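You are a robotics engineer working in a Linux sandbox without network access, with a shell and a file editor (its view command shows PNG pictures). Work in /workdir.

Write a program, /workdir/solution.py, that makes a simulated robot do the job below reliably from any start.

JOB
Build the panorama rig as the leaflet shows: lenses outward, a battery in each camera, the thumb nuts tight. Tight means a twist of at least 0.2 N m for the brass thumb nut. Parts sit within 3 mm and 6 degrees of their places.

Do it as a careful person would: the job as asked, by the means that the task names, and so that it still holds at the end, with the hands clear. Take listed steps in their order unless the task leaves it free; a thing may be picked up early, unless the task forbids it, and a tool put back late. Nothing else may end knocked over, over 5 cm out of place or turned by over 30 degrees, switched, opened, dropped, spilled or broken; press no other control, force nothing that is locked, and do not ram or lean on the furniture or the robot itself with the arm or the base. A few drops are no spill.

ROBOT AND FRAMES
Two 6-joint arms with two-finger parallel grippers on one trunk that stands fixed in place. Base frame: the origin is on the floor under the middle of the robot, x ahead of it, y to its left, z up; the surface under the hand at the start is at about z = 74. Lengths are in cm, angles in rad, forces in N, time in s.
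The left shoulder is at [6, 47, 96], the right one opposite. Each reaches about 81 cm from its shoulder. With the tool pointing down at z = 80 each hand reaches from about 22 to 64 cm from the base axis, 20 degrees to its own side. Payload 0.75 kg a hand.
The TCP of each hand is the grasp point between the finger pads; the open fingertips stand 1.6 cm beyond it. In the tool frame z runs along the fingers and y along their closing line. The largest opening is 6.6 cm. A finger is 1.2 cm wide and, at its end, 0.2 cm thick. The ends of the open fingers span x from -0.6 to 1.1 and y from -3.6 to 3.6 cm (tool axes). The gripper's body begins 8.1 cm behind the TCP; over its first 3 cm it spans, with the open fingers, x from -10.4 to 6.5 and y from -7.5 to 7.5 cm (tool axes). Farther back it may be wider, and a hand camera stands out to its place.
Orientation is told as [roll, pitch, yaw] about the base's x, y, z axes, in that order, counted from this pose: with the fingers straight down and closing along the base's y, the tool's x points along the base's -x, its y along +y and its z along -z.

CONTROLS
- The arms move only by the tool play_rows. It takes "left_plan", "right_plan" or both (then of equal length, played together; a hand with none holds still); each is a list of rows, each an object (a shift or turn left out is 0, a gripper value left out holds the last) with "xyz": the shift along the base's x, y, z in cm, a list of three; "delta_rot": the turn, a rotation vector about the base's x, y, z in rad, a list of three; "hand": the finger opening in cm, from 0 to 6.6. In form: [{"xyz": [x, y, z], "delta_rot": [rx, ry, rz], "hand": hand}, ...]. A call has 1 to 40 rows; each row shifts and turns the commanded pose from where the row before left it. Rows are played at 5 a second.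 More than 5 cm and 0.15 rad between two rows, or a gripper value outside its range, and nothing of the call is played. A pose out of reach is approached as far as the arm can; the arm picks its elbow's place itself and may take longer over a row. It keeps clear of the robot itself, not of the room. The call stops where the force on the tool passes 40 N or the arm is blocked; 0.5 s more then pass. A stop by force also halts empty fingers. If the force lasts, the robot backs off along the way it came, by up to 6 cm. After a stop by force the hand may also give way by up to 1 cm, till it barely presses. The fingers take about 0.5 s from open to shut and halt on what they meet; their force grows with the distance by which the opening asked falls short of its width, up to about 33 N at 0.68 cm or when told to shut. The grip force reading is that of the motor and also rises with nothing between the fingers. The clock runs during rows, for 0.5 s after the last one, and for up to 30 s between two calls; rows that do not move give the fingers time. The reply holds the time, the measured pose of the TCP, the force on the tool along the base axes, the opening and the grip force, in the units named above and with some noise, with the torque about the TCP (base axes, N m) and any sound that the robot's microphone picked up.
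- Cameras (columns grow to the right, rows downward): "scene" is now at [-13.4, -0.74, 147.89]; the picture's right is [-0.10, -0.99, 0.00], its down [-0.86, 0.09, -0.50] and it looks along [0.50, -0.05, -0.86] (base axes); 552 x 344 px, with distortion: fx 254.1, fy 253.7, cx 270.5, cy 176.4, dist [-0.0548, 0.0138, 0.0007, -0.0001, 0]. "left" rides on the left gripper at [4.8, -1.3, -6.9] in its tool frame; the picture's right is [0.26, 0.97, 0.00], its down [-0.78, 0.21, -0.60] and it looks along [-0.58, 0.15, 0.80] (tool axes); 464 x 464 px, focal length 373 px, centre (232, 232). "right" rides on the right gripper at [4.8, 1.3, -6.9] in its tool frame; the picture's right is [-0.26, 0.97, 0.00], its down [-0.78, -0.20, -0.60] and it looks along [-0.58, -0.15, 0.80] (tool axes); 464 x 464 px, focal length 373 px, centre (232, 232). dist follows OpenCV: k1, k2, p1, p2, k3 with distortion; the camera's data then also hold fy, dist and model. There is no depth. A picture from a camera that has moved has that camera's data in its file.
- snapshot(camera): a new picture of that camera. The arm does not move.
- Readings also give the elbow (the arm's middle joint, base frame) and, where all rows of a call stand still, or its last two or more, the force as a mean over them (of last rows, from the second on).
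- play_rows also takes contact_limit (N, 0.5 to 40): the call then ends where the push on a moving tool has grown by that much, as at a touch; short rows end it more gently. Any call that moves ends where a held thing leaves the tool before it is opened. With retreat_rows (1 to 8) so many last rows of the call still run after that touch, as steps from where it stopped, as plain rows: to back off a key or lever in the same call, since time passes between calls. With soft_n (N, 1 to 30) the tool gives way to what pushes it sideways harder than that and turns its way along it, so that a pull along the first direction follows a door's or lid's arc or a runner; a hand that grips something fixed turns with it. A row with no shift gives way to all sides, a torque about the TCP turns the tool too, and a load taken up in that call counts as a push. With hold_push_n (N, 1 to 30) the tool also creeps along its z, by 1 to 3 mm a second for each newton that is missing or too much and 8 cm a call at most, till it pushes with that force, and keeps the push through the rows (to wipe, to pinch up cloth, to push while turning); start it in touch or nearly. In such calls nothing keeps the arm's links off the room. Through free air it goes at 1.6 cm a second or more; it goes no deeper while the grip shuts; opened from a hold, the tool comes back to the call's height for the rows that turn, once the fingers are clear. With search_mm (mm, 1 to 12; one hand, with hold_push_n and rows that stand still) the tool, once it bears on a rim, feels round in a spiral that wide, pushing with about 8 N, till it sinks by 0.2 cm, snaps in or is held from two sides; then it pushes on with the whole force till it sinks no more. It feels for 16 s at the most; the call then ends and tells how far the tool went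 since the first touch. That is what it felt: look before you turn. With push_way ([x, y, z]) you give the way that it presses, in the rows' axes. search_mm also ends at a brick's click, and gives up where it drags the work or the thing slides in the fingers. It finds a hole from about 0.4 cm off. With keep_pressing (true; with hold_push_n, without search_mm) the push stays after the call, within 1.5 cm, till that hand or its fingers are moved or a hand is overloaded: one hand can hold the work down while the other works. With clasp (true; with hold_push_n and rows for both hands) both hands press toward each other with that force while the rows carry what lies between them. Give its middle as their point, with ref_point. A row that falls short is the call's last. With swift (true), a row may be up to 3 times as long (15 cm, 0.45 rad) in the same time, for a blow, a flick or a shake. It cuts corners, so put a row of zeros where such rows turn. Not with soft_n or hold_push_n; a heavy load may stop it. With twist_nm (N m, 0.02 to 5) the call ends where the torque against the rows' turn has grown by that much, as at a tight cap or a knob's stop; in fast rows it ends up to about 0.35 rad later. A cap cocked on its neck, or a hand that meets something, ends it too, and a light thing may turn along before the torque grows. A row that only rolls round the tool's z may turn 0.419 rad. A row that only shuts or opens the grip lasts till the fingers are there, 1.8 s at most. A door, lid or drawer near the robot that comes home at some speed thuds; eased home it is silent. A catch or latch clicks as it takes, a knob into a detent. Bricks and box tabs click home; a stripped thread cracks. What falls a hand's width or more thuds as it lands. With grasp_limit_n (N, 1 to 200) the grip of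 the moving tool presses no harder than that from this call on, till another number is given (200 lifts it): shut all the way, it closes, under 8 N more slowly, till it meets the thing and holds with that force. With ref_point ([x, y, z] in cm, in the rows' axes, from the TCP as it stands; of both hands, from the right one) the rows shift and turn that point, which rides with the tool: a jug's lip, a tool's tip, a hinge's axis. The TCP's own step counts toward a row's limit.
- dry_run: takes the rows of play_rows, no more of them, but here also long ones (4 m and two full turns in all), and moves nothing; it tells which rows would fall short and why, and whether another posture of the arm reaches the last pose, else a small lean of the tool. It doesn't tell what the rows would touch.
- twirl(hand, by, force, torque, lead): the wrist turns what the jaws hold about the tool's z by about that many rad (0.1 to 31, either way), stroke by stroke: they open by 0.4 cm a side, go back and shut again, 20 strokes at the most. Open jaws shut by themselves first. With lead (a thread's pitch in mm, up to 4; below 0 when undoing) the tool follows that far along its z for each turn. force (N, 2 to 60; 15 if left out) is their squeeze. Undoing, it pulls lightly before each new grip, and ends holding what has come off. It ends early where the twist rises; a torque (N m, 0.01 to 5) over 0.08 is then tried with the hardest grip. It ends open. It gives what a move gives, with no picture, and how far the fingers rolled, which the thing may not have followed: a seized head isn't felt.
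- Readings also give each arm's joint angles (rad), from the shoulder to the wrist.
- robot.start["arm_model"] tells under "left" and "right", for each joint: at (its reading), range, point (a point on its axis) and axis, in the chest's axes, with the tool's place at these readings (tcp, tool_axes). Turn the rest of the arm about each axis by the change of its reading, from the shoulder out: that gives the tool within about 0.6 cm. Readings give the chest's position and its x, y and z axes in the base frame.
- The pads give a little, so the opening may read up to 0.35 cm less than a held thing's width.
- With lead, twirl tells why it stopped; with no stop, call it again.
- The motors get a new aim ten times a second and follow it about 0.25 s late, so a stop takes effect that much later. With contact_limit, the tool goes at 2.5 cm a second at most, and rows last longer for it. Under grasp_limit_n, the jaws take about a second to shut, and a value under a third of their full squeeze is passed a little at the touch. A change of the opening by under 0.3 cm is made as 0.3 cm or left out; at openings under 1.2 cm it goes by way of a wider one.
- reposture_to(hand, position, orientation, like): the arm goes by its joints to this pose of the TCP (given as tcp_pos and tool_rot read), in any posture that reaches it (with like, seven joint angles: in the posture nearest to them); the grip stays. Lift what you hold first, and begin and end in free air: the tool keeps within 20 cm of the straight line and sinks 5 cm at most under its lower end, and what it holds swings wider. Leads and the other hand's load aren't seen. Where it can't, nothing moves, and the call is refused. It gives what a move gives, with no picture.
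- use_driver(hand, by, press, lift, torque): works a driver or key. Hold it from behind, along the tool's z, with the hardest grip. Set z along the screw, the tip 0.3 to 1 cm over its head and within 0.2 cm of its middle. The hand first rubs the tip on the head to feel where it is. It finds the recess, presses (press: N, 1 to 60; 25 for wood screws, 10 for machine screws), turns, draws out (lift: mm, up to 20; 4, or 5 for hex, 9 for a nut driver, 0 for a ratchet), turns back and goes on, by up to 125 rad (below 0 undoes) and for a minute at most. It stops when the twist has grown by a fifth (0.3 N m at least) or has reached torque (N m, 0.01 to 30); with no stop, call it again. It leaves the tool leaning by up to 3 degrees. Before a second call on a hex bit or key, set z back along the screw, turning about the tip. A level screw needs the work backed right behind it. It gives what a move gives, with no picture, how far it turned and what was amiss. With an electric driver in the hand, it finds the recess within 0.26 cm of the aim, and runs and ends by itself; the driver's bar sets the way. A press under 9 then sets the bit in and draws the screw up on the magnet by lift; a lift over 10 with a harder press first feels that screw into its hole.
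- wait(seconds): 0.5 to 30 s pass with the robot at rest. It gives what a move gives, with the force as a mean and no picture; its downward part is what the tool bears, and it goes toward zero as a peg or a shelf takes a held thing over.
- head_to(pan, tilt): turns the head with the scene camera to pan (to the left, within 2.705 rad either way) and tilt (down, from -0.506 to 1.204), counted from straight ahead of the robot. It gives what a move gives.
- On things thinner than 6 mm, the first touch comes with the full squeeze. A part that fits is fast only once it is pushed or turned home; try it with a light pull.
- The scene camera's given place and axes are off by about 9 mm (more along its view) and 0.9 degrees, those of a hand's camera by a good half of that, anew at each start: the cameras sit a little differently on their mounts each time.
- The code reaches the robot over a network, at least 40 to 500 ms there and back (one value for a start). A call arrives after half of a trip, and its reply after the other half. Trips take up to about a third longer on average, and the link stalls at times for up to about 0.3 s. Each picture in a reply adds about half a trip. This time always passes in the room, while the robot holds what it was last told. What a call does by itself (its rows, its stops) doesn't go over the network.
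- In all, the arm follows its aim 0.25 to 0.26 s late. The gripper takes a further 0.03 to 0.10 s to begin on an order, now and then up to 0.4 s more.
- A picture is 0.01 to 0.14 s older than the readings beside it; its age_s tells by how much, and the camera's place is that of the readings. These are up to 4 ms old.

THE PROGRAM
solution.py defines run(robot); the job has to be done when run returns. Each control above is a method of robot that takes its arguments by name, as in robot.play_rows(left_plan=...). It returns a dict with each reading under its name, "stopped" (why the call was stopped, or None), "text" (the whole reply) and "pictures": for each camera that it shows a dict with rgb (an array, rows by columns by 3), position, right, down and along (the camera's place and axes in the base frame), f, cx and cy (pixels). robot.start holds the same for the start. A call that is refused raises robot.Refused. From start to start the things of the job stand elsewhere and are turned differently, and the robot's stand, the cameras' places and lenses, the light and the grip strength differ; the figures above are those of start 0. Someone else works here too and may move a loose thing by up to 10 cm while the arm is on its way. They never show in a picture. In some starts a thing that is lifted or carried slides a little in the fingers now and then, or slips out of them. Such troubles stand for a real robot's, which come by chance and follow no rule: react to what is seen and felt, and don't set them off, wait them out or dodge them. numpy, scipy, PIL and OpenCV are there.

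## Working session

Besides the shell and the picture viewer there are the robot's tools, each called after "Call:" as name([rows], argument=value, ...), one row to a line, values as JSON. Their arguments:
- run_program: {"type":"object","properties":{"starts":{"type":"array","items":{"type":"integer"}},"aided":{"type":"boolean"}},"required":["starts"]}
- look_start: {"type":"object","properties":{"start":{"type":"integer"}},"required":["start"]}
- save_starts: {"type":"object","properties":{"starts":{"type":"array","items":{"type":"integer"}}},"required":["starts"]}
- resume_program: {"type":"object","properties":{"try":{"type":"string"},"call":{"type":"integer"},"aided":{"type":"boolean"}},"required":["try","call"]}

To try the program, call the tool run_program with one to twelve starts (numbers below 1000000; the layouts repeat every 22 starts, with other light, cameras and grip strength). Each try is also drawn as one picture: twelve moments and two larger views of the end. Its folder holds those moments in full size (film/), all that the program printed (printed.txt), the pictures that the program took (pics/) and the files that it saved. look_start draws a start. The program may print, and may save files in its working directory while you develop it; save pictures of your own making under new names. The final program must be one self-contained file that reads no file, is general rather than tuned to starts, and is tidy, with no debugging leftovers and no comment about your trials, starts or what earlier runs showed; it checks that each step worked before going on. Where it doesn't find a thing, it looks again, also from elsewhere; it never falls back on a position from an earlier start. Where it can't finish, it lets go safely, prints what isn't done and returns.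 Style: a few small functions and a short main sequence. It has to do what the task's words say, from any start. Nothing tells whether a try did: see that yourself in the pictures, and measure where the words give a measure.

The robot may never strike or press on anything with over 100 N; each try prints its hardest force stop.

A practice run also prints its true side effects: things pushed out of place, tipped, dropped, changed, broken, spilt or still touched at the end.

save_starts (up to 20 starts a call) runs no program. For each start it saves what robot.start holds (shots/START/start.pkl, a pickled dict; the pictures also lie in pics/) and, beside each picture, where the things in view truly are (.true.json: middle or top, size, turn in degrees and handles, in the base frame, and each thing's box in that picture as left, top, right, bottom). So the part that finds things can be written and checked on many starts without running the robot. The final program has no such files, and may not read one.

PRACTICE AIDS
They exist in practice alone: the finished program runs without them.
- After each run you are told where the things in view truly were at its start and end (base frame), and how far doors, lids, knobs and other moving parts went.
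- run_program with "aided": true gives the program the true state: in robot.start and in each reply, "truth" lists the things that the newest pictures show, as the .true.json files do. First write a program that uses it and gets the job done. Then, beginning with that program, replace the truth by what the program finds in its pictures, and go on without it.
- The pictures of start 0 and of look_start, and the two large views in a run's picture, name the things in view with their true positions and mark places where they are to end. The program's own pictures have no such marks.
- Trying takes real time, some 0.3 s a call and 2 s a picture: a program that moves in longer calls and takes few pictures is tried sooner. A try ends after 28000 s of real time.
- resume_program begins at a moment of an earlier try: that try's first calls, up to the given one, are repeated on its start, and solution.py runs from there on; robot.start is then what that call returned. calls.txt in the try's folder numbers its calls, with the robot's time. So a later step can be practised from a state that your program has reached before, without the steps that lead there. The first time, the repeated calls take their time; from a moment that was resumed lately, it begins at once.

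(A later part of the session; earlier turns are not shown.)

View /workdir/view/a.png

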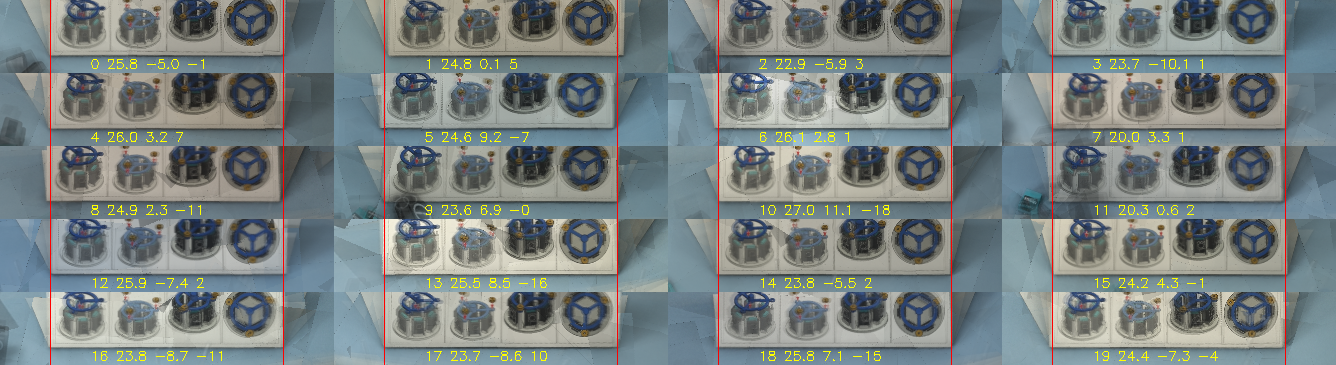

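```bash
cd /workdir && wc -l src/*.py dev/*.py | tail -80 && cat src/a_geom.py src/b_edges.py src/c_shapes.py
```

```text
   121 src/a_geom.py
    76 src/b_edges.py
   123 src/c_shapes.py
   208 src/d_arm.py
   183 src/e_vision.py
   133 src/f_world.py
   105 src/g_plan.py
   230 src/h_skills.py
    97 src/i_job.py
    17 dev/b1.py
    11 dev/b2.py
    21 dev/b3.py
    80 dev/base0.py
     5 dev/build.py
    12 dev/c1.py
    32 dev/cal0.py
    23 dev/f1.py
     8 dev/f2.py
    24 dev/fake.py
    14 dev/g1.py
    82 dev/geo.py
    13 dev/geo2.py
    21 dev/geo3.py
    27 dev/k1.py
    25 dev/k2.py
     7 dev/lay.py
    14 dev/m1.py
    16 dev/mont.py
    25 dev/q.py
    12 dev/q2.py
    15 dev/t0.py
    38 dev/t1.py
    29 dev/t2.py
    21 dev/t3.py
    22 dev/t4.py
    14 dev/t5.py
    12 dev/t6.py
    13 dev/t7.py
    35 dev/tail0.py
    18 dev/u.py
    99 dev/vis0.py
    26 dev/x1.py
    21 dev/x2.py
    31 dev/x3.py
    18 dev/x4.py
     4 dev/x5.py
     7 dev/x6.py
    27 dev/x7.py
    10 dev/z.py
  2225 total
import itertools

import cv2
import numpy as np
from scipy.optimize import least_squares

X, Y, Z = np.eye(3)
PI = np.pi
TABLE, MAT_TOP, PLATFORM_TOP, WALL_Y = 74.0, 74.8, 83.4, -61.0
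CELL, CORNER, CELLS = 0.25, np.array([17.0, -74.0]), (280, 520)  # the grid of all maps of the table
GRID = np.indices(CELLS, np.float32)
PLACES = CORNER + CELL * np.moveaxis(GRID, 0, -1)


# ---------------------------------------------------------------- geometry (cm, rad; poses are 4 x 4)

def unit(v):
    return v / np.maximum(np.linalg.norm(v, axis=-1, keepdims=True), 1e-9)


def norm(v):
    return float(np.linalg.norm(v))


def cross(a, b):
    return a[..., [1, 2, 0]] * b[..., [2, 0, 1]] - a[..., [2, 0, 1]] * b[..., [1, 2, 0]]


def shift(p):
    T = np.eye(4)
    T[:3, 3] = p
    return T


def turn(w):
    T = np.eye(4)
    T[:3, :3] = cv2.Rodrigues(np.array(w, float))[0]
    return T


def step_pose(x):
    """The pose for a shift x[:3] and a rotation vector x[3:]."""
    T = turn(x[3:6])
    T[:3, 3] = x[:3]
    return T


def rotvec(T):
    w = np.array([T[2, 1] - T[1, 2], T[0, 2] - T[2, 0], T[1, 0] - T[0, 1]]) / 2
    sine, cosine = norm(w), (np.trace(T[:3, :3]) - 1) / 2
    if sine < 1e-6 and cosine < 0:
        return cv2.Rodrigues(T[:3, :3].copy())[0].ravel()
    return unit(w) * np.arctan2(sine, cosine) if sine > 1e-6 else w


def pose_step(T):
    return np.r_[T[:3, 3], rotvec(T)]


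def inv(T):
    U = np.eye(4)
    U[:3, :3] = T[:3, :3].T
    U[:3, 3] = -T[:3, 3] @ T[:3, :3]
    return U


def apply(T, points):
    return np.asarray(points, float) @ T[:3, :3].T + T[:3, 3]


def level(x, y, z, yaw=0.0):
    return step_pose([x, y, z, 0, 0, yaw])


def yaw_of(T):
    return np.arctan2(T[1, 0], T[0, 0])


def rot_only(T):
    return shift(-T[:3, 3]) @ T


def spun(T, yaw):
    return shift(T[:3, 3]) @ turn(Z * yaw) @ rot_only(T)


def slab(centre, half, yaw=0.0):
    """A box as a solid: six planes (n, d), with n.p + d < 0 inside."""
    normals = np.r_[np.eye(3), -np.eye(3)]
    return moved(level(*centre, yaw), np.c_[normals, -np.tile(half, 2)])


def moved(T, solids):
    return solids @ inv(T)


def hidden(eye, points, solids):
    """Which points have one of the solids between them and the eye."""
    if len(solids) == 0 or len(points) == 0:
        return np.zeros(len(points), bool)
    planes = solids.transpose(1, 0, 2)
    a = (planes[..., :3] @ eye + planes[..., 3])[..., None]
    b = planes[..., :3] @ points.T + planes[..., 3:]
    t = a / np.where(np.abs(a - b) < 1e-9, 1e-9, a - b)
    enter = np.where(a > 0, np.where(b > 0, 2, t), 0).max(0)
    leave = np.where(b > 0, np.where(a > 0, -1, t), 1).min(0)
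    return (enter < leave).any(0)


def distance(points, solids):
    """How far the nearest of the points is outside the solids (below 0: inside)."""
    if len(solids) == 0 or len(points) == 0:
        return 99.0
    return float((solids[..., :3] @ points.T + solids[..., 3:]).max(1).min())



def inside(pose, low, high):
    """The map of the cells that lie in a rectangle of the pose's frame."""
    local = (PLACES - pose[:2, 3]) @ pose[:2, :2]
    return ((local > low) & (local < high)).all(-1)

# ---------------------------------------------------------------- edge models
# An edge sample is a row: point, tangent, two normals, rounding radius, and whether its sign is known.
# Seen along a ray, its dark side is m = tangent x ray; it shows where m has no part against either normal.

def samples(*columns):
    count = len(columns[0])
    return np.hstack([np.broadcast_to(c, (count, 3)) for c in columns[:4]]
                     + [np.full((count, 1), float(c)) for c in columns[4:]])


def along(a, b, gap):
    a, b = np.array(a, float), np.array(b, float)
    count = max(1, round(norm(b - a) / gap))
    return a + (np.arange(count)[:, None] + 0.5) / count * (b - a)


def outline(points, tangent, n1, n2, radius=0.0, signed=1):
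    """Where two faces meet, seen against what lies behind."""
    return np.vstack([samples(points, s * tangent, n1, n2, radius, signed) for s in (1, -1)])


def mark(points, face, dark, signed=1):
    """A border drawn on a face, with the dark side towards `dark`."""
    return samples(points, cross(dark, face), dark, dark, 0, signed)


def box_edges(centre, half, radius=0.0, gap=0.5, signed=1):
    rows, core = [], np.array(half) - radius
    for k, s1, s2 in itertools.product(range(3), (1, -1), (1, -1)):
        t, n1, n2 = np.roll(np.eye(3), -k, 0) * [[1], [s1], [s2]]
        middle = centre + (n1 + n2) * core
        rows.append(outline(along(middle - t * core, middle + t * core, gap), t, n1, n2, radius, signed))
    return np.vstack(rows)


def patch(centre, face, half, bright=1, gap=0.5):
    """A rectangle on a face; `half` is 0 along the face's normal."""
    rows, (u, v) = [], np.eye(3)[np.abs(face) < 0.5]
    for out, t in ((u, v), (-u, v), (v, u), (-v, u)):
        middle = centre + out * half
        rows.append(mark(along(middle - t * half, middle + t * half, gap), face, bright * out))
    return np.vstack(rows)


def spokes(count, axis=Z):
    angles = (np.arange(count)[:, None] + 0.5) * 2 * PI / count
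    return np.cos(angles) * np.roll(axis, 1) + np.sin(angles) * np.roll(axis, 2)


def disc(centre, face, radius, count, bright=1):
    out = spokes(count, np.abs(face))
    return mark(centre + radius * out, face, bright * out)


def rod(a, b, radius, gap=0.6, signed=1):
    return outline(along(a, b, gap), unit(np.subtract(b, a)), 0, 0, radius, signed)


def drum(centre, radius, half, count, fillet=0.0, signed=1, bore=False):
    """The outline of an upright cylinder, or of a hole."""
    out, s = spokes(count), -1 if bore else 1
    return np.vstack([outline(centre + (radius - fillet) * out + up * (half - fillet), cross(Z, out), s * out, up,
                              fillet, signed) for up in (Z, -Z)])


def placed(T, edges):
    edges = edges.copy()
    edges[:, :12] = (edges[:, :12].reshape(-1, 3) @ T[:3, :3].T).reshape(-1, 12)
    edges[:, :3] += T[:3, 3]
    return edges


def around(count, edges):
    return np.vstack([placed(turn(Z * 2 * PI * k / count), edges) for k in range(count)])


# ---------------------------------------------------------------- the things of the job

POCKET_RADIUS, POST_RADIUS = 5.955, 7.8
FLOOR_OF_BASE, WALL_TOP, POST_TOP = 0.875, 2.05, 10.3
POCKETS = [turn(Z * k * PI / 3) @ shift(X * POCKET_RADIUS) for k in range(6)]
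POSTS = [turn(Z * (1 + 4 * k) * PI / 6) @ shift(X * POST_RADIUS) for k in range(3)]
UPRIGHT, FLAT, SIDEWAYS, INVERTED = np.eye(4), turn(Y * PI / 2), turn(X * PI / 2), turn(X * PI)
HALF_TURNS = [np.eye(4)] + [turn(axis * PI) for axis in (X, Y, Z)]


def skin(boxes, gap):
    """Points all over the faces of boxes, each given as centre, half sizes and perhaps a yaw."""
    parts = []
    for centre, half, *yaw in boxes:
        grid = np.array([*itertools.product(*(np.linspace(-h, h, int(np.ceil(2 * h / gap)) + 1) for h in half))])
        parts.append(apply(level(*centre, *yaw), grid[(np.abs(grid) > np.array(half) - 1e-6).any(1)]))
    return np.vstack(parts)


class Shape:
    """A kind of thing: the colour mix in which it is bright, its edges, and the boxes that it fills."""

    def __init__(self, name, colour, edges, boxes, cores=(), gap=0.7):
        self.name, self.colour, self.edges = name, colour, np.vstack(edges)
        self.solids = np.array([slab(*box) for box in boxes])
        self.cores = np.array([slab(*box) for box in cores]).reshape(-1, 6, 4)
        self.corners, points = np.array([skin([box], 99) for box in boxes]), skin(boxes, gap)
        self.points = points[np.unique((points * 2 / gap).round(), axis=0, return_index=True)[1]]
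        self.size = np.linalg.norm(points, axis=1).max()


def round_boxes(z, radius, half, count=4):
    a = PI / count / 2
    return [((0, 0, z), (radius * np.cos(a), radius * np.sin(a), half), 2 * a * k) for k in range(count)]


def ring_boxes(count, centre, half, start=0.0):
    yaws = start + np.arange(count) * 2 * PI / count
    return [(apply(turn(Z * yaw), centre), half, yaw) for yaw in yaws]


def base_shape():
    walls = [((4.495, 0), (0.128, 1.872)), ((7.417, 0), (0.13, 1.872)),
             ((6.205, 2.512), (1.025, 0.13)), ((6.205, -2.512), (1.025, 0.13))]
    tops = np.vstack([patch(np.r_[c, WALL_TOP], Z, np.r_[h, 0], gap=0.6) for c, h in walls])
    edges = [around(6, tops), disc(Z * FLOOR_OF_BASE, Z, 9.1, 90)]
    edges += [placed(post, rod(Z * 1.2, Z * 9.8, 0.28, 0.8, signed=0)) for post in POSTS]
    posts = ring_boxes(3, (POST_RADIUS, 0, POST_TOP / 2), (0.27, 0.27, POST_TOP / 2), PI / 6)
    boxes = round_boxes(FLOOR_OF_BASE / 2, 9.1, FLOOR_OF_BASE / 2, 6) + posts
    for c, h in walls:
        boxes += ring_boxes(6, (*c, 1.45), (*h, WALL_TOP - 1.45))
    return Shape('base', GREY, edges, boxes)


def camera_shape():
    """x is the way the lens looks, z the way the slot opens."""
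    body, block, lens = (1.25, 2.3, 3.3), (0.3, 1.32, 1.32), np.array([1.545, 0.4, 1.55])
    edges = [box_edges(0 * Z, body, 0.38), box_edges(lens, block, 0.235, 0.4),
             patch(Z * 3.3, Z, np.array([0.607, 1.66, 0]), gap=0.3),
             disc(lens + X * 0.355, X, 1.16, 14, -1), disc(lens + X * 0.355, X, 0.93, 14)]
    return Shape('camera', (0, -0.5, -0.5), edges, [(0 * Z, body), (lens, block)],
                 [(0 * Z, (1.12, 2.17, 3.17)), (lens - X * 0.15, (0.35, 1.22, 1.22))])


def battery_shape():
    body = (0.55, 1.6, 1.7)
    labels = [patch(face * 0.55 - Z * 0.4, face, np.array([0, 1.33, 0.95]), -1, 0.4) for face in (X, -X)]
    return Shape('battery', (-1, 1.5, -0.5), [box_edges(0 * Z, body, 0.14, 0.25)] + labels, [(0 * Z, body)], gap=0.6)


def tube_shape():
    edges = [rod(Z * -3.6, Z * 3.6, 0.7, 0.3, signed=0), disc(Z * 3.72, Z, 0.39, 16, -1),
             disc(Z * 3.72, Z, 0.69, 16), drum(0 * Z, 0.7, 3.75, 16, signed=0)[32:]]
    return Shape('tube', GREY, edges, round_boxes(0, 0.7, 3.75), gap=0.5)


def plate_shape():
    top = Z * 0.48
    ring = np.vstack([disc(top, Z, 6.67, 66), disc(top, Z, 5.4, 54, -1)])
    ring = ring[np.cos(3 * np.arctan2(ring[:, 1], ring[:, 0])) < 0.87]
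    eye = disc(top + X * POST_RADIUS, Z, 1.09, 14)
    arm = [eye[eye[:, 6] > -0.6], disc(top + X * POST_RADIUS, Z, 0.42, 8, -1)]
    arm += [mark(along(top + (1.7, 0.6 * s, 0), top + (5, 0.6 * s, 0), 0.5), Z, s * Y) for s in (1, -1)]
    boxes = (ring_boxes(12, (6.0, 0, 0.24), (0.6, 1.7, 0.24)) + ring_boxes(3, (3.5, 0, 0.24), (3.5, 0.6, 0.24))
             + ring_boxes(3, (POST_RADIUS, 0, 0.24), (1, 1, 0.24)) + round_boxes(1.43, 1.4, 1.43))
    return Shape('plate', (0, -1, 1), [ring, around(3, np.vstack(arm))], boxes, round_boxes(1.7, 1.3, 1.2, 2))


def nut_shape():
    """The origin is the middle of the knurled head; the collar is below it."""
    edges = [drum(0 * Z, 1.3, 0.49, 28, 0.05), rod(Z * -0.4, Z * 0.4, 1.3, 0.2), drum(Z * -0.75, 0.93, 0.25, 20)[40:],
             disc(Z * 0.5, Z, 0.335, 14, -1), disc(-Z, -Z, 0.4, 14, -1)]
    return Shape('nut', (0, 1, -1), edges, round_boxes(0, 1.3, 0.5) + round_boxes(-0.75, 0.93, 0.25),
                 round_boxes(0, 1.24, 0.43), gap=0.5)


def holder_shape(name, half, height, slots=0):
    edges = [patch(Z * height, Z, np.r_[half, 0], gap=0.6)]
    edges += [patch(Z * height + Y * 3 * (k - (slots - 1) / 2), Z, np.array([1.74, 0.68, 0]), -1) for k in range(slots)]
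    return Shape(name, GREY, edges, [(Z * height / 2, (*half, height / 2))])


GREY, MAT_HALF = (1 / 3,) * 3, np.array([16.5, 40])
BASE, CAMERA, BATTERY = base_shape(), camera_shape(), battery_shape()
TUBE, PLATE, NUT = tube_shape(), plate_shape(), nut_shape()
TRAY, STAND = holder_shape('tray', (2.5, 9.3), 1.6, 6), holder_shape('stand', (1.8, 7.5), 1.0)
MAT = Shape('mat', (1, 0, -1), [patch(0 * Z, Z, np.r_[MAT_HALF, 0], gap=1.5)], [(-Z * 0.4, (*MAT_HALF, 0.4))], gap=40)
LEAFLET = Shape('leaflet', (1, 0, -1), [mark(along(Y * -21, Y * 21, 0.5), Z, -X)],
                [((2 * k + 0.8, 0, 1.65 * (k + 1)), (1.1, 21.5, 1.65 * (k + 1))) for k in range(9)], gap=40)


class Thing:
    def __init__(self, shape, pose):
        self.shape, self.pose, self.fitted = shape, pose, False

    @property
    def at(self):
        return self.pose[:3, 3]

    def points(self):
        return apply(self.pose, self.shape.points)
```

```bash
cd /workdir && cat src/d_arm.py src/e_vision.py
```

```text
# ---------------------------------------------------------------- the arms

UPPER_ARM, FOREARM, HAND, BEND = 30.594, 30.0, 19.98, 0.1974
DOWN = turn(Y * PI)
SHOULDERS = {'left': np.array([6, 47.0, 96]), 'right': np.array([6, -47.0, 96])}
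MOUNTS = {'left': step_pose([4.78, -1.27, -6.95, -0.5443, -0.4183, 1.263]),
          'right': step_pose([4.78, 1.27, -6.95, -0.448, -0.583, 1.7595])}
ERROR_SPREAD = np.array([0.4] * 3 + [0.008] * 3 + [0.02, 0.015, 0.015, 0.04, 0.04, 0.04] + [0.3] * 3 + [0.006] * 3)
FRICTION = np.array([0.003, 0.012, 0.008, 0.0025, 0.003, 0.005])
WIDE = 6.6


def forward(q):
    """The tool's pose, from the shoulder, for waist, shoulder, elbow, forearm roll, wrist pitch and spin."""
    return (turn(Z * q[0]) @ turn(Y * (q[1] + BEND)) @ shift(Z * UPPER_ARM) @ turn(Y * (q[2] - BEND))
            @ shift(Z * FOREARM) @ turn(Z * q[3]) @ turn(Y * q[4]) @ turn(Z * q[5]) @ shift(Z * HAND))


def backward(T):
    """The joints for tool poses (one or many) counted from the shoulder."""
    x, y, z = np.moveaxis(T[..., :3, 3] - HAND * T[..., :3, 2], -1, 0)
    waist = np.arctan2(y, x)
    elbow = np.arccos(np.clip((x * x + y * y + z * z - UPPER_ARM ** 2 - FOREARM ** 2) / (2 * UPPER_ARM * FOREARM), -1, 1))
    rise = np.arctan2(np.hypot(x, y), z) - np.arctan2(FOREARM * np.sin(elbow), UPPER_ARM + FOREARM * np.cos(elbow))
    c, s, cp, sp = np.cos(waist), np.sin(waist), np.cos(rise + elbow), np.sin(rise + elbow)
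    forearm = np.stack([c * cp, s * cp, -sp, -s, c, 0 * c, c * sp, s * sp, cp], -1).reshape(*np.shape(c), 3, 3)
    M = forearm @ T[..., :3, :3]
    return np.stack([waist, rise - BEND, elbow + BEND, np.arctan2(M[..., 1, 2], M[..., 0, 2]),
                     np.arccos(np.clip(M[..., 2, 2], -1, 1)), np.arctan2(M[..., 2, 1], -M[..., 2, 0])], -1)


def within_limits(q, slack=0.0):
    low, high = [-1.9, -1.5, 0.58, -2.2, 0.22, -2.92], [1.9, 1.12, 2.6, 2.2, 2.08, 2.92]
    return ((q > np.add(low, slack)) & (q < np.subtract(high, slack))).all(-1)


def sag(q):
    """How far the joints' aims must lie from their readings to bear the arm's weight."""
    return np.array([0, -0.0004 * norm(forward(q)[:2, 3]), -0.0105, 0, 0, 0])


def fingers(opening):
    """The two tapering fingers as solids in the tool's frame."""
    one = np.array([[0, 0, 1, -1.55], [0, 0, -1, -7.3], [0, -1, 0, opening / 2], [0, 1, 0.46, -0.913 - opening / 2],
                    [-1, 0, 0.35, -0.643], [1, 0, 0.314, -1.337]])
    one /= np.linalg.norm(one[:, :3], axis=1, keepdims=True)
    return np.array([one, one * [1, -1, 1, 1]])


def hand_points(opening):
    """Points all over the hand, in the tool's frame."""
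    return np.vstack([HAND_BODY, FINGER + Y * opening / 2, FINGER * [1, -1, 1] - Y * opening / 2])


HAND_BODY = np.vstack([skin([((0, 0, -9.15), (2.7, 7.9, 2.2)), ((-6.7, 0, -10.3), (4, 2.8, 2.5)),
                             ((5.1, 0, -8.5), (1.8, 2.3, 2))], 1.1), skin([((0, 0, -17), (3.5, 4, 6))], 2.5)])
FINGER = np.array([(x, y, 1.55 - back) for back in np.r_[0:3:0.4, 3:9:0.8]
                   for x in np.linspace(-0.1 - 0.35 * min(back, 6), 0.85 + 0.314 * min(back, 6), 3 + int(back > 1) * 2)
                   for y in np.linspace(0, 0.2 + 0.46 * back, 2 + int(back > 2))])


class Arm:
    """One arm. Its true pose is the read one with 18 errors: of its foot, its joints and its camera's mount."""

    def __init__(self, robot, side):
        self.robot, self.side, self.shoulder = robot, side, SHOULDERS[side]
        self.load, self.hold = None, None
        self.correct(np.zeros(18))
        self.read(robot.start)
        self.lose_aim()

    def correct(self, errors):
        self.errors, self.root = errors, shift(self.shoulder) @ step_pose(errors[:6])
        self.mount = step_pose(errors[12:]) @ MOUNTS[self.side]

    def read(self, reply):
        roll, pitch, yaw = reply[self.side + '_tool_rot']
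        place = np.array(reply[self.side + '_tcp_pos']) - self.shoulder
        self.q = backward(shift(place) @ turn(Z * yaw) @ turn(Y * pitch) @ turn(X * roll) @ DOWN)
        self.opening, self.reply = reply[self.side + '_opening'], reply
        if self.load:
            self.load.pose = self.tool @ self.hold

    def lose_aim(self):
        """After a call that moved the aim by itself, it is known only roughly."""
        self.aim, self.leads, self.adrift = self.q + sag(self.q), np.array([-FRICTION, FRICTION]), True

    def fix_aim(self):
        """Sets the aim outright, in free air."""
        self.lose_aim()
        T = shift(self.shoulder) @ forward(self.aim) @ DOWN
        angles = np.arctan2(T[2, 1], T[2, 2]), -np.arcsin(T[2, 0]), yaw_of(T)
        try:
            self.read(self.robot.reposture_to(hand=self.side, position=T[:3, 3].tolist(), orientation=list(angles),
                                              like=list(self.reply[self.side + '_joint angles'])))
            self.adrift = False
        except self.robot.Refused:
            pass

    def tool_at(self, q):
        return self.root @ forward(q + self.errors[6:12])

    def joints_for(self, T):
        return backward(inv(self.root) @ T) - self.errors[6:12]

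    def reaches(self, T, slack=0.0):
        return within_limits(self.joints_for(T), slack)

    @property
    def tool(self):
        return self.tool_at(self.q)

    def play(self, aims, opening=None, rest=1, **options):
        """Takes the joints' aims through the given ones, one a row."""
        poses = [forward(q) for q in [self.aim, *aims]]
        rows = [{'xyz': (b - a)[:3, 3].tolist(), 'delta_rot': rotvec(b @ inv(a)).tolist()}
                for a, b in zip(poses, poses[1:])] + [{} for _ in range(rest)]
        if opening is not None:
            rows[0]['hand'] = float(np.clip(opening, 0, WIDE))
        for k in range(0, len(rows), 40):
            self.read(self.robot.play_rows(**{self.side + '_plan': rows[k:k + 40]}, **options))
            if self.reply['stopped']:
                log('STOP',self.side,self.reply['stopped'],self.reply[self.side+'_ft_force'],self.tool[:3,3]) #DEV
                self.lose_aim()
                return False
        self.aim = np.array([self.aim, *aims][-1])
        return True

    def follow(self, path, pace=3.0, learn=True, **options):
        """Moves through joint readings. Each joint is aimed beyond its goal by what its friction and sag take."""
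        q, lead, ways, aims = self.q, self.aim - self.q - sag(self.q), np.zeros(6), [self.aim]
        for goal in path:
            going = np.abs(goal - q) > 3e-4
            ways = np.where(going, np.sign(goal - q), ways)
            lead = np.where(going, self.leads[(ways > 0) * 1, range(6)], lead)
            q = np.where(going, goal, q)
            aim = q + lead + sag(q)
            gap = pose_step(inv(forward(aims[-1])) @ forward(aim))
            count = max(1, np.abs(aim - aims[-1])[1:].sum() / 0.4, norm(gap[:3]) / pace, norm(gap[3:]) / 0.11)
            aims += list(np.linspace(aims[-1], aim, int(np.ceil(count)) + 1)[1:])
        start, last = self.q, aims[-1] - aims[-2]
        easing = [aims[-1] - part * last for part in (0.45, 0.15)] if np.abs(last).max() > 0.03 else []
        if not self.play(aims[1:-1] + easing + aims[-1:], **options):
            return False
        if learn:
            self.learn_leads(ways, self.q - start)
        return True

    def learn_leads(self, ways, travel):
        far, leads = np.abs(travel).max() > 0.06, self.aim - self.q - sag(self.q)
        for joint in np.flatnonzero(ways):
            way, k = ways[joint], int(ways[joint] > 0)
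            surprise = leads[joint] - self.leads[k, joint]
            if not far and way * travel[joint] < 3e-4:
                surprise += way * 7e-4
            self.leads[k, joint] += surprise
            self.leads[1 - k, joint] += surprise * far

    def line(self, goal, pace=2.0, start=None, **options):
        start = self.tool if start is None else start
        gap = pose_step(inv(start) @ goal)
        count = int(np.ceil(max(norm(gap[:3]) / pace, norm(gap[3:]) / 0.09, 1)))
        path = [self.joints_for(start @ step_pose(gap * k / count)) for k in range(1, count + 1)]
        return self.follow(path, **options)

    def sink(self, depth, pace=0.7, **options):
        """Shifts the aim straight down, so that the joints keep their leads."""
        steps = np.linspace(0, depth, int(abs(depth) / pace) + 2)[1:]
        change = [self.joints_for(shift(-Z * step) @ self.tool) - self.q for step in steps]
        return self.play(self.aim + np.array(change), **options)

    def raised(self, T, height):
        """The joints for a pose straight above T, drawn in as far as the arm's length asks."""
        wrist = apply(T, -Z * HAND) + Z * height - self.root[:3, 3]
        return self.joints_for(shift(Z * height - unit(wrist) * max(norm(wrist) - 59.5, 0)) @ T)

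    def settle(self, goal, point=0 * Z, within=0.1, tries=7):
        """Brings a point that rides on the tool to where it is with the tool at `goal`."""
        for attempt in range(tries + 1):
            error = apply(goal, point) - apply(self.tool, point)
            aligned = norm(rotvec(inv(self.tool) @ goal)) < 0.006 + 0.08 * within
            if (aligned and norm(error * [1, 1, 0.5]) < within) or attempt == tries:
                return norm(error * [1, 1, 0.5]) < 2 * within
            q = self.joints_for(goal)
            if aligned:
                effect = [apply(self.tool_at(self.q + 1e-4 * d), point) - apply(self.tool, point) for d in np.eye(6)[:3]]
                q = self.q + np.r_[np.linalg.solve(np.transpose(effect), error * 1e-4), 0, 0, 0]
            if not self.follow([q]):
                return False

    def jaws(self, opening, **options):
        return self.play([], opening, rest=2, **options)

    def snap(self):
        return View(self, self.robot.snapshot(camera=self.side)['pictures'][self.side])

    def viewpoint(self, target, span, spin, lean=0.0, sway=0.0, lowest=91.0):
        """A tool pose from which the camera sees `target` between the fingers; it leans out as far as it must."""
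        sight = unit(self.mount[:3, 2] - 0.14 * self.mount[:3, 1])
        heading = shift(target) @ turn(Z * np.arctan2(*(target - self.shoulder)[1::-1]))
        for more in np.arange(0, 1.0, 0.08):
            T = heading @ turn(-Y * (lean + more)) @ turn(X * sway) @ turn(Z * spin) @ DOWN @ shift(-self.mount[:3, 3])
            T = T @ shift(-sight * max(span, (T[2, 3] - lowest) / min(T[2, :3] @ sight, -0.01)))
            if self.reaches(T, 0.05):
                return T
        return None


# ---------------------------------------------------------------- seeing

class View:
    """A picture of a hand camera, with the arm's readings."""

    def __init__(self, arm, picture):
        self.arm, self.q, self.opening = arm, arm.q, arm.opening
        self.rgb, self.f = picture['rgb'], picture['f']
        self.centre = np.array([picture['cx'], picture['cy']]) - 0.5
        self.light = np.percentile(self.rgb[:300:4, ::4].reshape(-1, 3).mean(1), 70)
        self.channels = {}
        self.locate()

    def locate(self):
        self.tool = self.arm.tool_at(self.q)
        self.pose = self.tool @ self.arm.mount
        self.eye, self.fingers = self.pose[:3, 3], moved(self.tool, fingers(self.opening))

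    def channel(self, colour):
        if colour not in self.channels:
            self.channels[colour] = cv2.GaussianBlur(self.rgb @ np.float32(np.divide(colour, self.light)), (0, 0), 0.7)
        return self.channels[colour]

    def project(self, points):
        local = apply(inv(self.pose), points)
        return local[..., :2] / np.maximum(local[..., 2:], 0.1) * self.f + self.centre, local[..., 2]

    def holds(self, pixels, border=4):
        return ((pixels > border) & (pixels < np.array(self.rgb.shape[1::-1]) - 1 - border)).all(-1)


def sample(image, pixels):
    flat = pixels.reshape(-1, pixels.shape[-2], 2).astype(np.float32)
    return cv2.remap(image, flat, None, cv2.INTER_LINEAR, borderMode=cv2.BORDER_REPLICATE).reshape(pixels.shape[:-1])


def screens(view, at, size, others):
    """The solids that may stand between the camera and a thing."""
    solids, way = [view.fingers - [0, 0, 0, 0.12]], at - view.eye
    for other in others:
        part = np.clip((other.at - view.eye) @ way / (way @ way), 0, 1)
        if norm(view.eye + part * way - other.at) < other.shape.size + size:
            solids.append(moved(other.pose, other.shape.solids))
    return np.vstack(solids)


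def showing(view, shape, pose, solids):
    """The edge samples that should show: places, dark sides, pixels, depths and whether their sign is known."""
    eye, edges = apply(inv(pose), view.eye), shape.edges
    side = cross(edges[:, 3:6], unit(edges[:, :3] - eye))
    keep = ((side * edges[:, 6:9]).sum(1) >= 0) & ((side * edges[:, 9:12]).sum(1) >= 0) & ((side * side).sum(1) > 0.07)
    edges, side = edges[keep], unit(side[keep])
    points = edges[:, :3] + side * edges[:, 12:13]
    pixels, depth = view.project(apply(pose, points))
    keep = view.holds(pixels) & (depth > 1)
    keep[keep] = ~hidden(eye, points[keep], np.vstack([shape.cores, solids @ pose]))
    return points[keep], side[keep], pixels[keep], depth[keep], edges[keep, 13] > 0


def nearest_step(image, pixels, normals, signed, reach):
    """How far along each normal the picture turns dark, and by how much."""
    steps = np.arange(-reach - 1, reach + 1.01, 0.5)
    line = pixels[:, None] + steps[:, None] * normals[:, None]
    beside = (normals[:, ::-1] * [1, -1])[:, None]
    profile = sample(image, np.array([line - beside, line, line + beside])).mean(0)
    slope = profile[:, :-2] - profile[:, 2:]
    slope = np.where(signed[:, None], slope, np.abs(slope))
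    before, here, after = slope[:, :-2], slope[:, 1:-1], slope[:, 2:]
    merit = np.sqrt(np.maximum(here, 0)) * ((here >= before) & (here > after)) * np.exp(-(steps[2:-2] / reach) ** 2)
    best = np.arange(len(pixels)), merit.argmax(1)
    fine = 0.25 * (before - after)[best] / np.minimum((before - 2 * here + after)[best], -1e-6)
    return steps[2:-2][best[1]] + np.clip(fine, -0.25, 0.25), here[best] * (merit[best] > 0)


def measure(view, shape, pose, solids, reach):
    """For each edge sample: how its pixel moves with the pose, how far off it is, and how clear."""
    points, side, pixels, depth, signed = showing(view, shape, pose, solids)
    if len(points) == 0:
        return np.zeros((0, 8))
    normals = (side @ (inv(view.pose) @ pose)[:3, :3].T)[:, :2]
    offset, contrast = nearest_step(view.channel(shape.colour), pixels, unit(normals), signed, reach)
    gain = side * (view.f / depth / np.linalg.norm(normals, axis=1))[:, None]
    return np.c_[gain, cross(points, gain), offset, np.clip((contrast - 0.008) / 0.03, 0, 1)]


class Fit:
    """A shape's pose fitted to the edges in some views.

    `spread` says how far the guess may be off along and about the `axes` (cm, rad); `support` is the share of the
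    edges that were found.
    """

    def __init__(self, shape, guess, views, others=(), reaches=(8, 5, 3, 2), spread=(1.0, 0.3), axes=UPRIGHT):
        self.shape, self.pose = shape, guess
        views = [v for v in views if v.holds(v.project(guess[:3, 3])[0], -shape.size * 15)]
        solids = [screens(v, guess[:3, 3], shape.size, others) for v in views]
        prior = np.kron(np.eye(2), (inv(axes) @ guess)[:3, :3]) / np.repeat(spread, 6 // len(spread))[:, None]
        prior = 2 * prior.T @ prior
        for reach in reaches:
            rows = np.vstack([np.zeros((0, 8))] + [measure(v, shape, self.pose, s, reach) for v, s in zip(views, solids)])
            J, offset, clear = rows[:, :6], rows[:, 6], rows[:, 7]
            drift, x = pose_step(inv(guess) @ self.pose), np.zeros(6)
            for _ in range(4):
                weighted = J.T * (clear / (1 + ((offset - J @ x) / (0.3 * reach)) ** 2))
                x = np.linalg.solve(weighted @ J + prior, weighted @ offset - prior @ drift)
            self.pose = self.pose @ step_pose(x)
        self.information, self.count = weighted @ J, len(rows)
        self.hits = (clear * np.exp(-0.5 * ((offset - J @ x) / 1.2) ** 2)).sum()
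        self.support = self.hits / (self.count + 5)
        self.merit = self.hits - 0.45 * self.count


def nudge(views, shape, guess, others=(), reach=24, yaws=(0,)):
    """The guess, turned and slid at its height to where its edges meet the most contrast."""
    at = guess[:3, 3]
    moves = np.mgrid[-reach:reach + 1:2, -reach:reach + 1:2, :1].reshape(3, -1).T * norm(views[0].eye - at) / views[0].f
    poses, scores = [spun(guess, yaw) for yaw in yaws], np.zeros((len(yaws), len(moves)))
    for view in views:
        image = cv2.GaussianBlur(view.channel(shape.colour), (0, 0), 1.2)
        solids, slides = screens(view, at, shape.size, others), view.project(at + moves)[0] - view.project(at)[0]
        for pose, score in zip(poses, scores):
            _, side, pixels, _, signed = showing(view, shape, pose, solids)
            if len(pixels):
                few = slice(None, None, 1 + len(pixels) // 200)
                normals, spots = unit((side[few] @ (inv(view.pose) @ pose)[:3, :3].T)[:, :2]), pixels[few] + slides[:, None]
                fall = sample(image, spots - normals) - sample(image, spots + normals)
                score += np.tanh(np.where(signed[few], fall, np.abs(fall) / 2) / 0.04).sum(1) / (len(normals) + 10)
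    yaw, move = np.unravel_index(scores.argmax(), scores.shape)
    return shift(moves[move]) @ poses[yaw] if scores.max() > 0 else guess


def open_part(view):
    """1 where the fingers leave the picture free."""
    free = np.ones(view.rgb.shape[:2], np.float32)
    corners = np.array([*itertools.product((-0.5, 1.3), (-0.3, 0.6), [1.9]), *itertools.product((-2, 2.5), (-0.3, 2.8), [-3])])
    for s in (1, -1):
        finger = apply(view.tool, (corners + Y * view.opening / 2) * [1, s, 1])
        cv2.fillConvexPoly(free, cv2.convexHull(np.int32(view.project(finger)[0])), 0)
    return free


def mosaic(views, z, layers):
    """The mean over the views of layers(the picture as seen from above at height z)."""
    total, count = 0, 0.3
    cells = np.array([[0, CELL, CORNER[0]], [CELL, 0, CORNER[1]], [0, 0, z], [0, 0, 1]])
    for view in views:
        lens = np.array([[view.f, 0, view.centre[0]], [0, view.f, view.centre[1]], [0, 0, 1]])
        warp = np.float32(lens @ (inv(view.pose) @ cells)[:3])

        def flat(image):
            return cv2.warpPerspective(image, warp, CELLS[::-1], flags=cv2.INTER_LINEAR | cv2.WARP_INVERSE_MAP)

        depth = warp[2, 0] * GRID[1] + (warp[2, 1] * GRID[0] + warp[2, 2])
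        weight = cv2.erode(flat(open_part(view)), np.ones((3, 3))) * np.clip((60 - depth) / 25, 0, 1) * (depth > 5)
        total, count = total + layers(view, flat) * weight, count + weight
    return total / count


def hunt(views, shape, rest, z, top, yaws, count, where=1.0):
    """The likeliest poses of a shape that rests with its origin at height z, from its edges `top` above that."""
    def slopes(view, flat):
        image = flat(cv2.blur(view.channel(shape.colour), (3, 3)))
        both = np.array([cv2.Sobel(image, cv2.CV_32F, *d) for d in ((0, 1), (1, 0))]) / 8
        return both / (np.hypot(*both) + 0.04)

    edges = placed(rest, shape.edges)
    side = cross(edges[:, 3:6], -Z)
    keep = (((side * edges[:, 6:9]).sum(1) >= -1e-6) & ((side * edges[:, 9:12]).sum(1) >= -1e-6)
            & (np.abs(edges[:, 5]) < 0.1) & (np.abs(edges[:, 2] - top) < 0.45))
    points, side = (edges[:, :3] + side * edges[:, 12:13])[keep], side[keep]
    maps = [cv2.GaussianBlur(s, (0, 0), 0.8) for s in mosaic(views, z + top, slopes)]
    radius, scores = int(np.linalg.norm(points[:, :2], axis=1).max() / CELL) + 2, []
    for yaw in yaws:
        R, kernels = turn(Z * yaw), np.zeros((2, 2 * radius + 1, 2 * radius + 1), np.float32)
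        cells = tuple((apply(R, points)[:, :2] / CELL).round().astype(int).T + radius)
        for axis in range(2):
            np.add.at(kernels[axis], cells, -apply(R, side)[:, axis] / len(points))
        scores.append(sum(cv2.filter2D(m, -1, k, borderType=cv2.BORDER_CONSTANT) for m, k in zip(maps, kernels)))
    best, which = np.max(scores, 0) * where, np.argmax(scores, 0)
    peaks = np.argwhere(best == cv2.dilate(best, np.ones((9, 9))))
    peaks = peaks[np.argsort(-best[tuple(peaks.T)])[:count]]
    return [(best[i, j], level(*PLACES[i, j], z, yaws[which[i, j]]) @ rest) for i, j in peaks if best[i, j] > 0.01]
```

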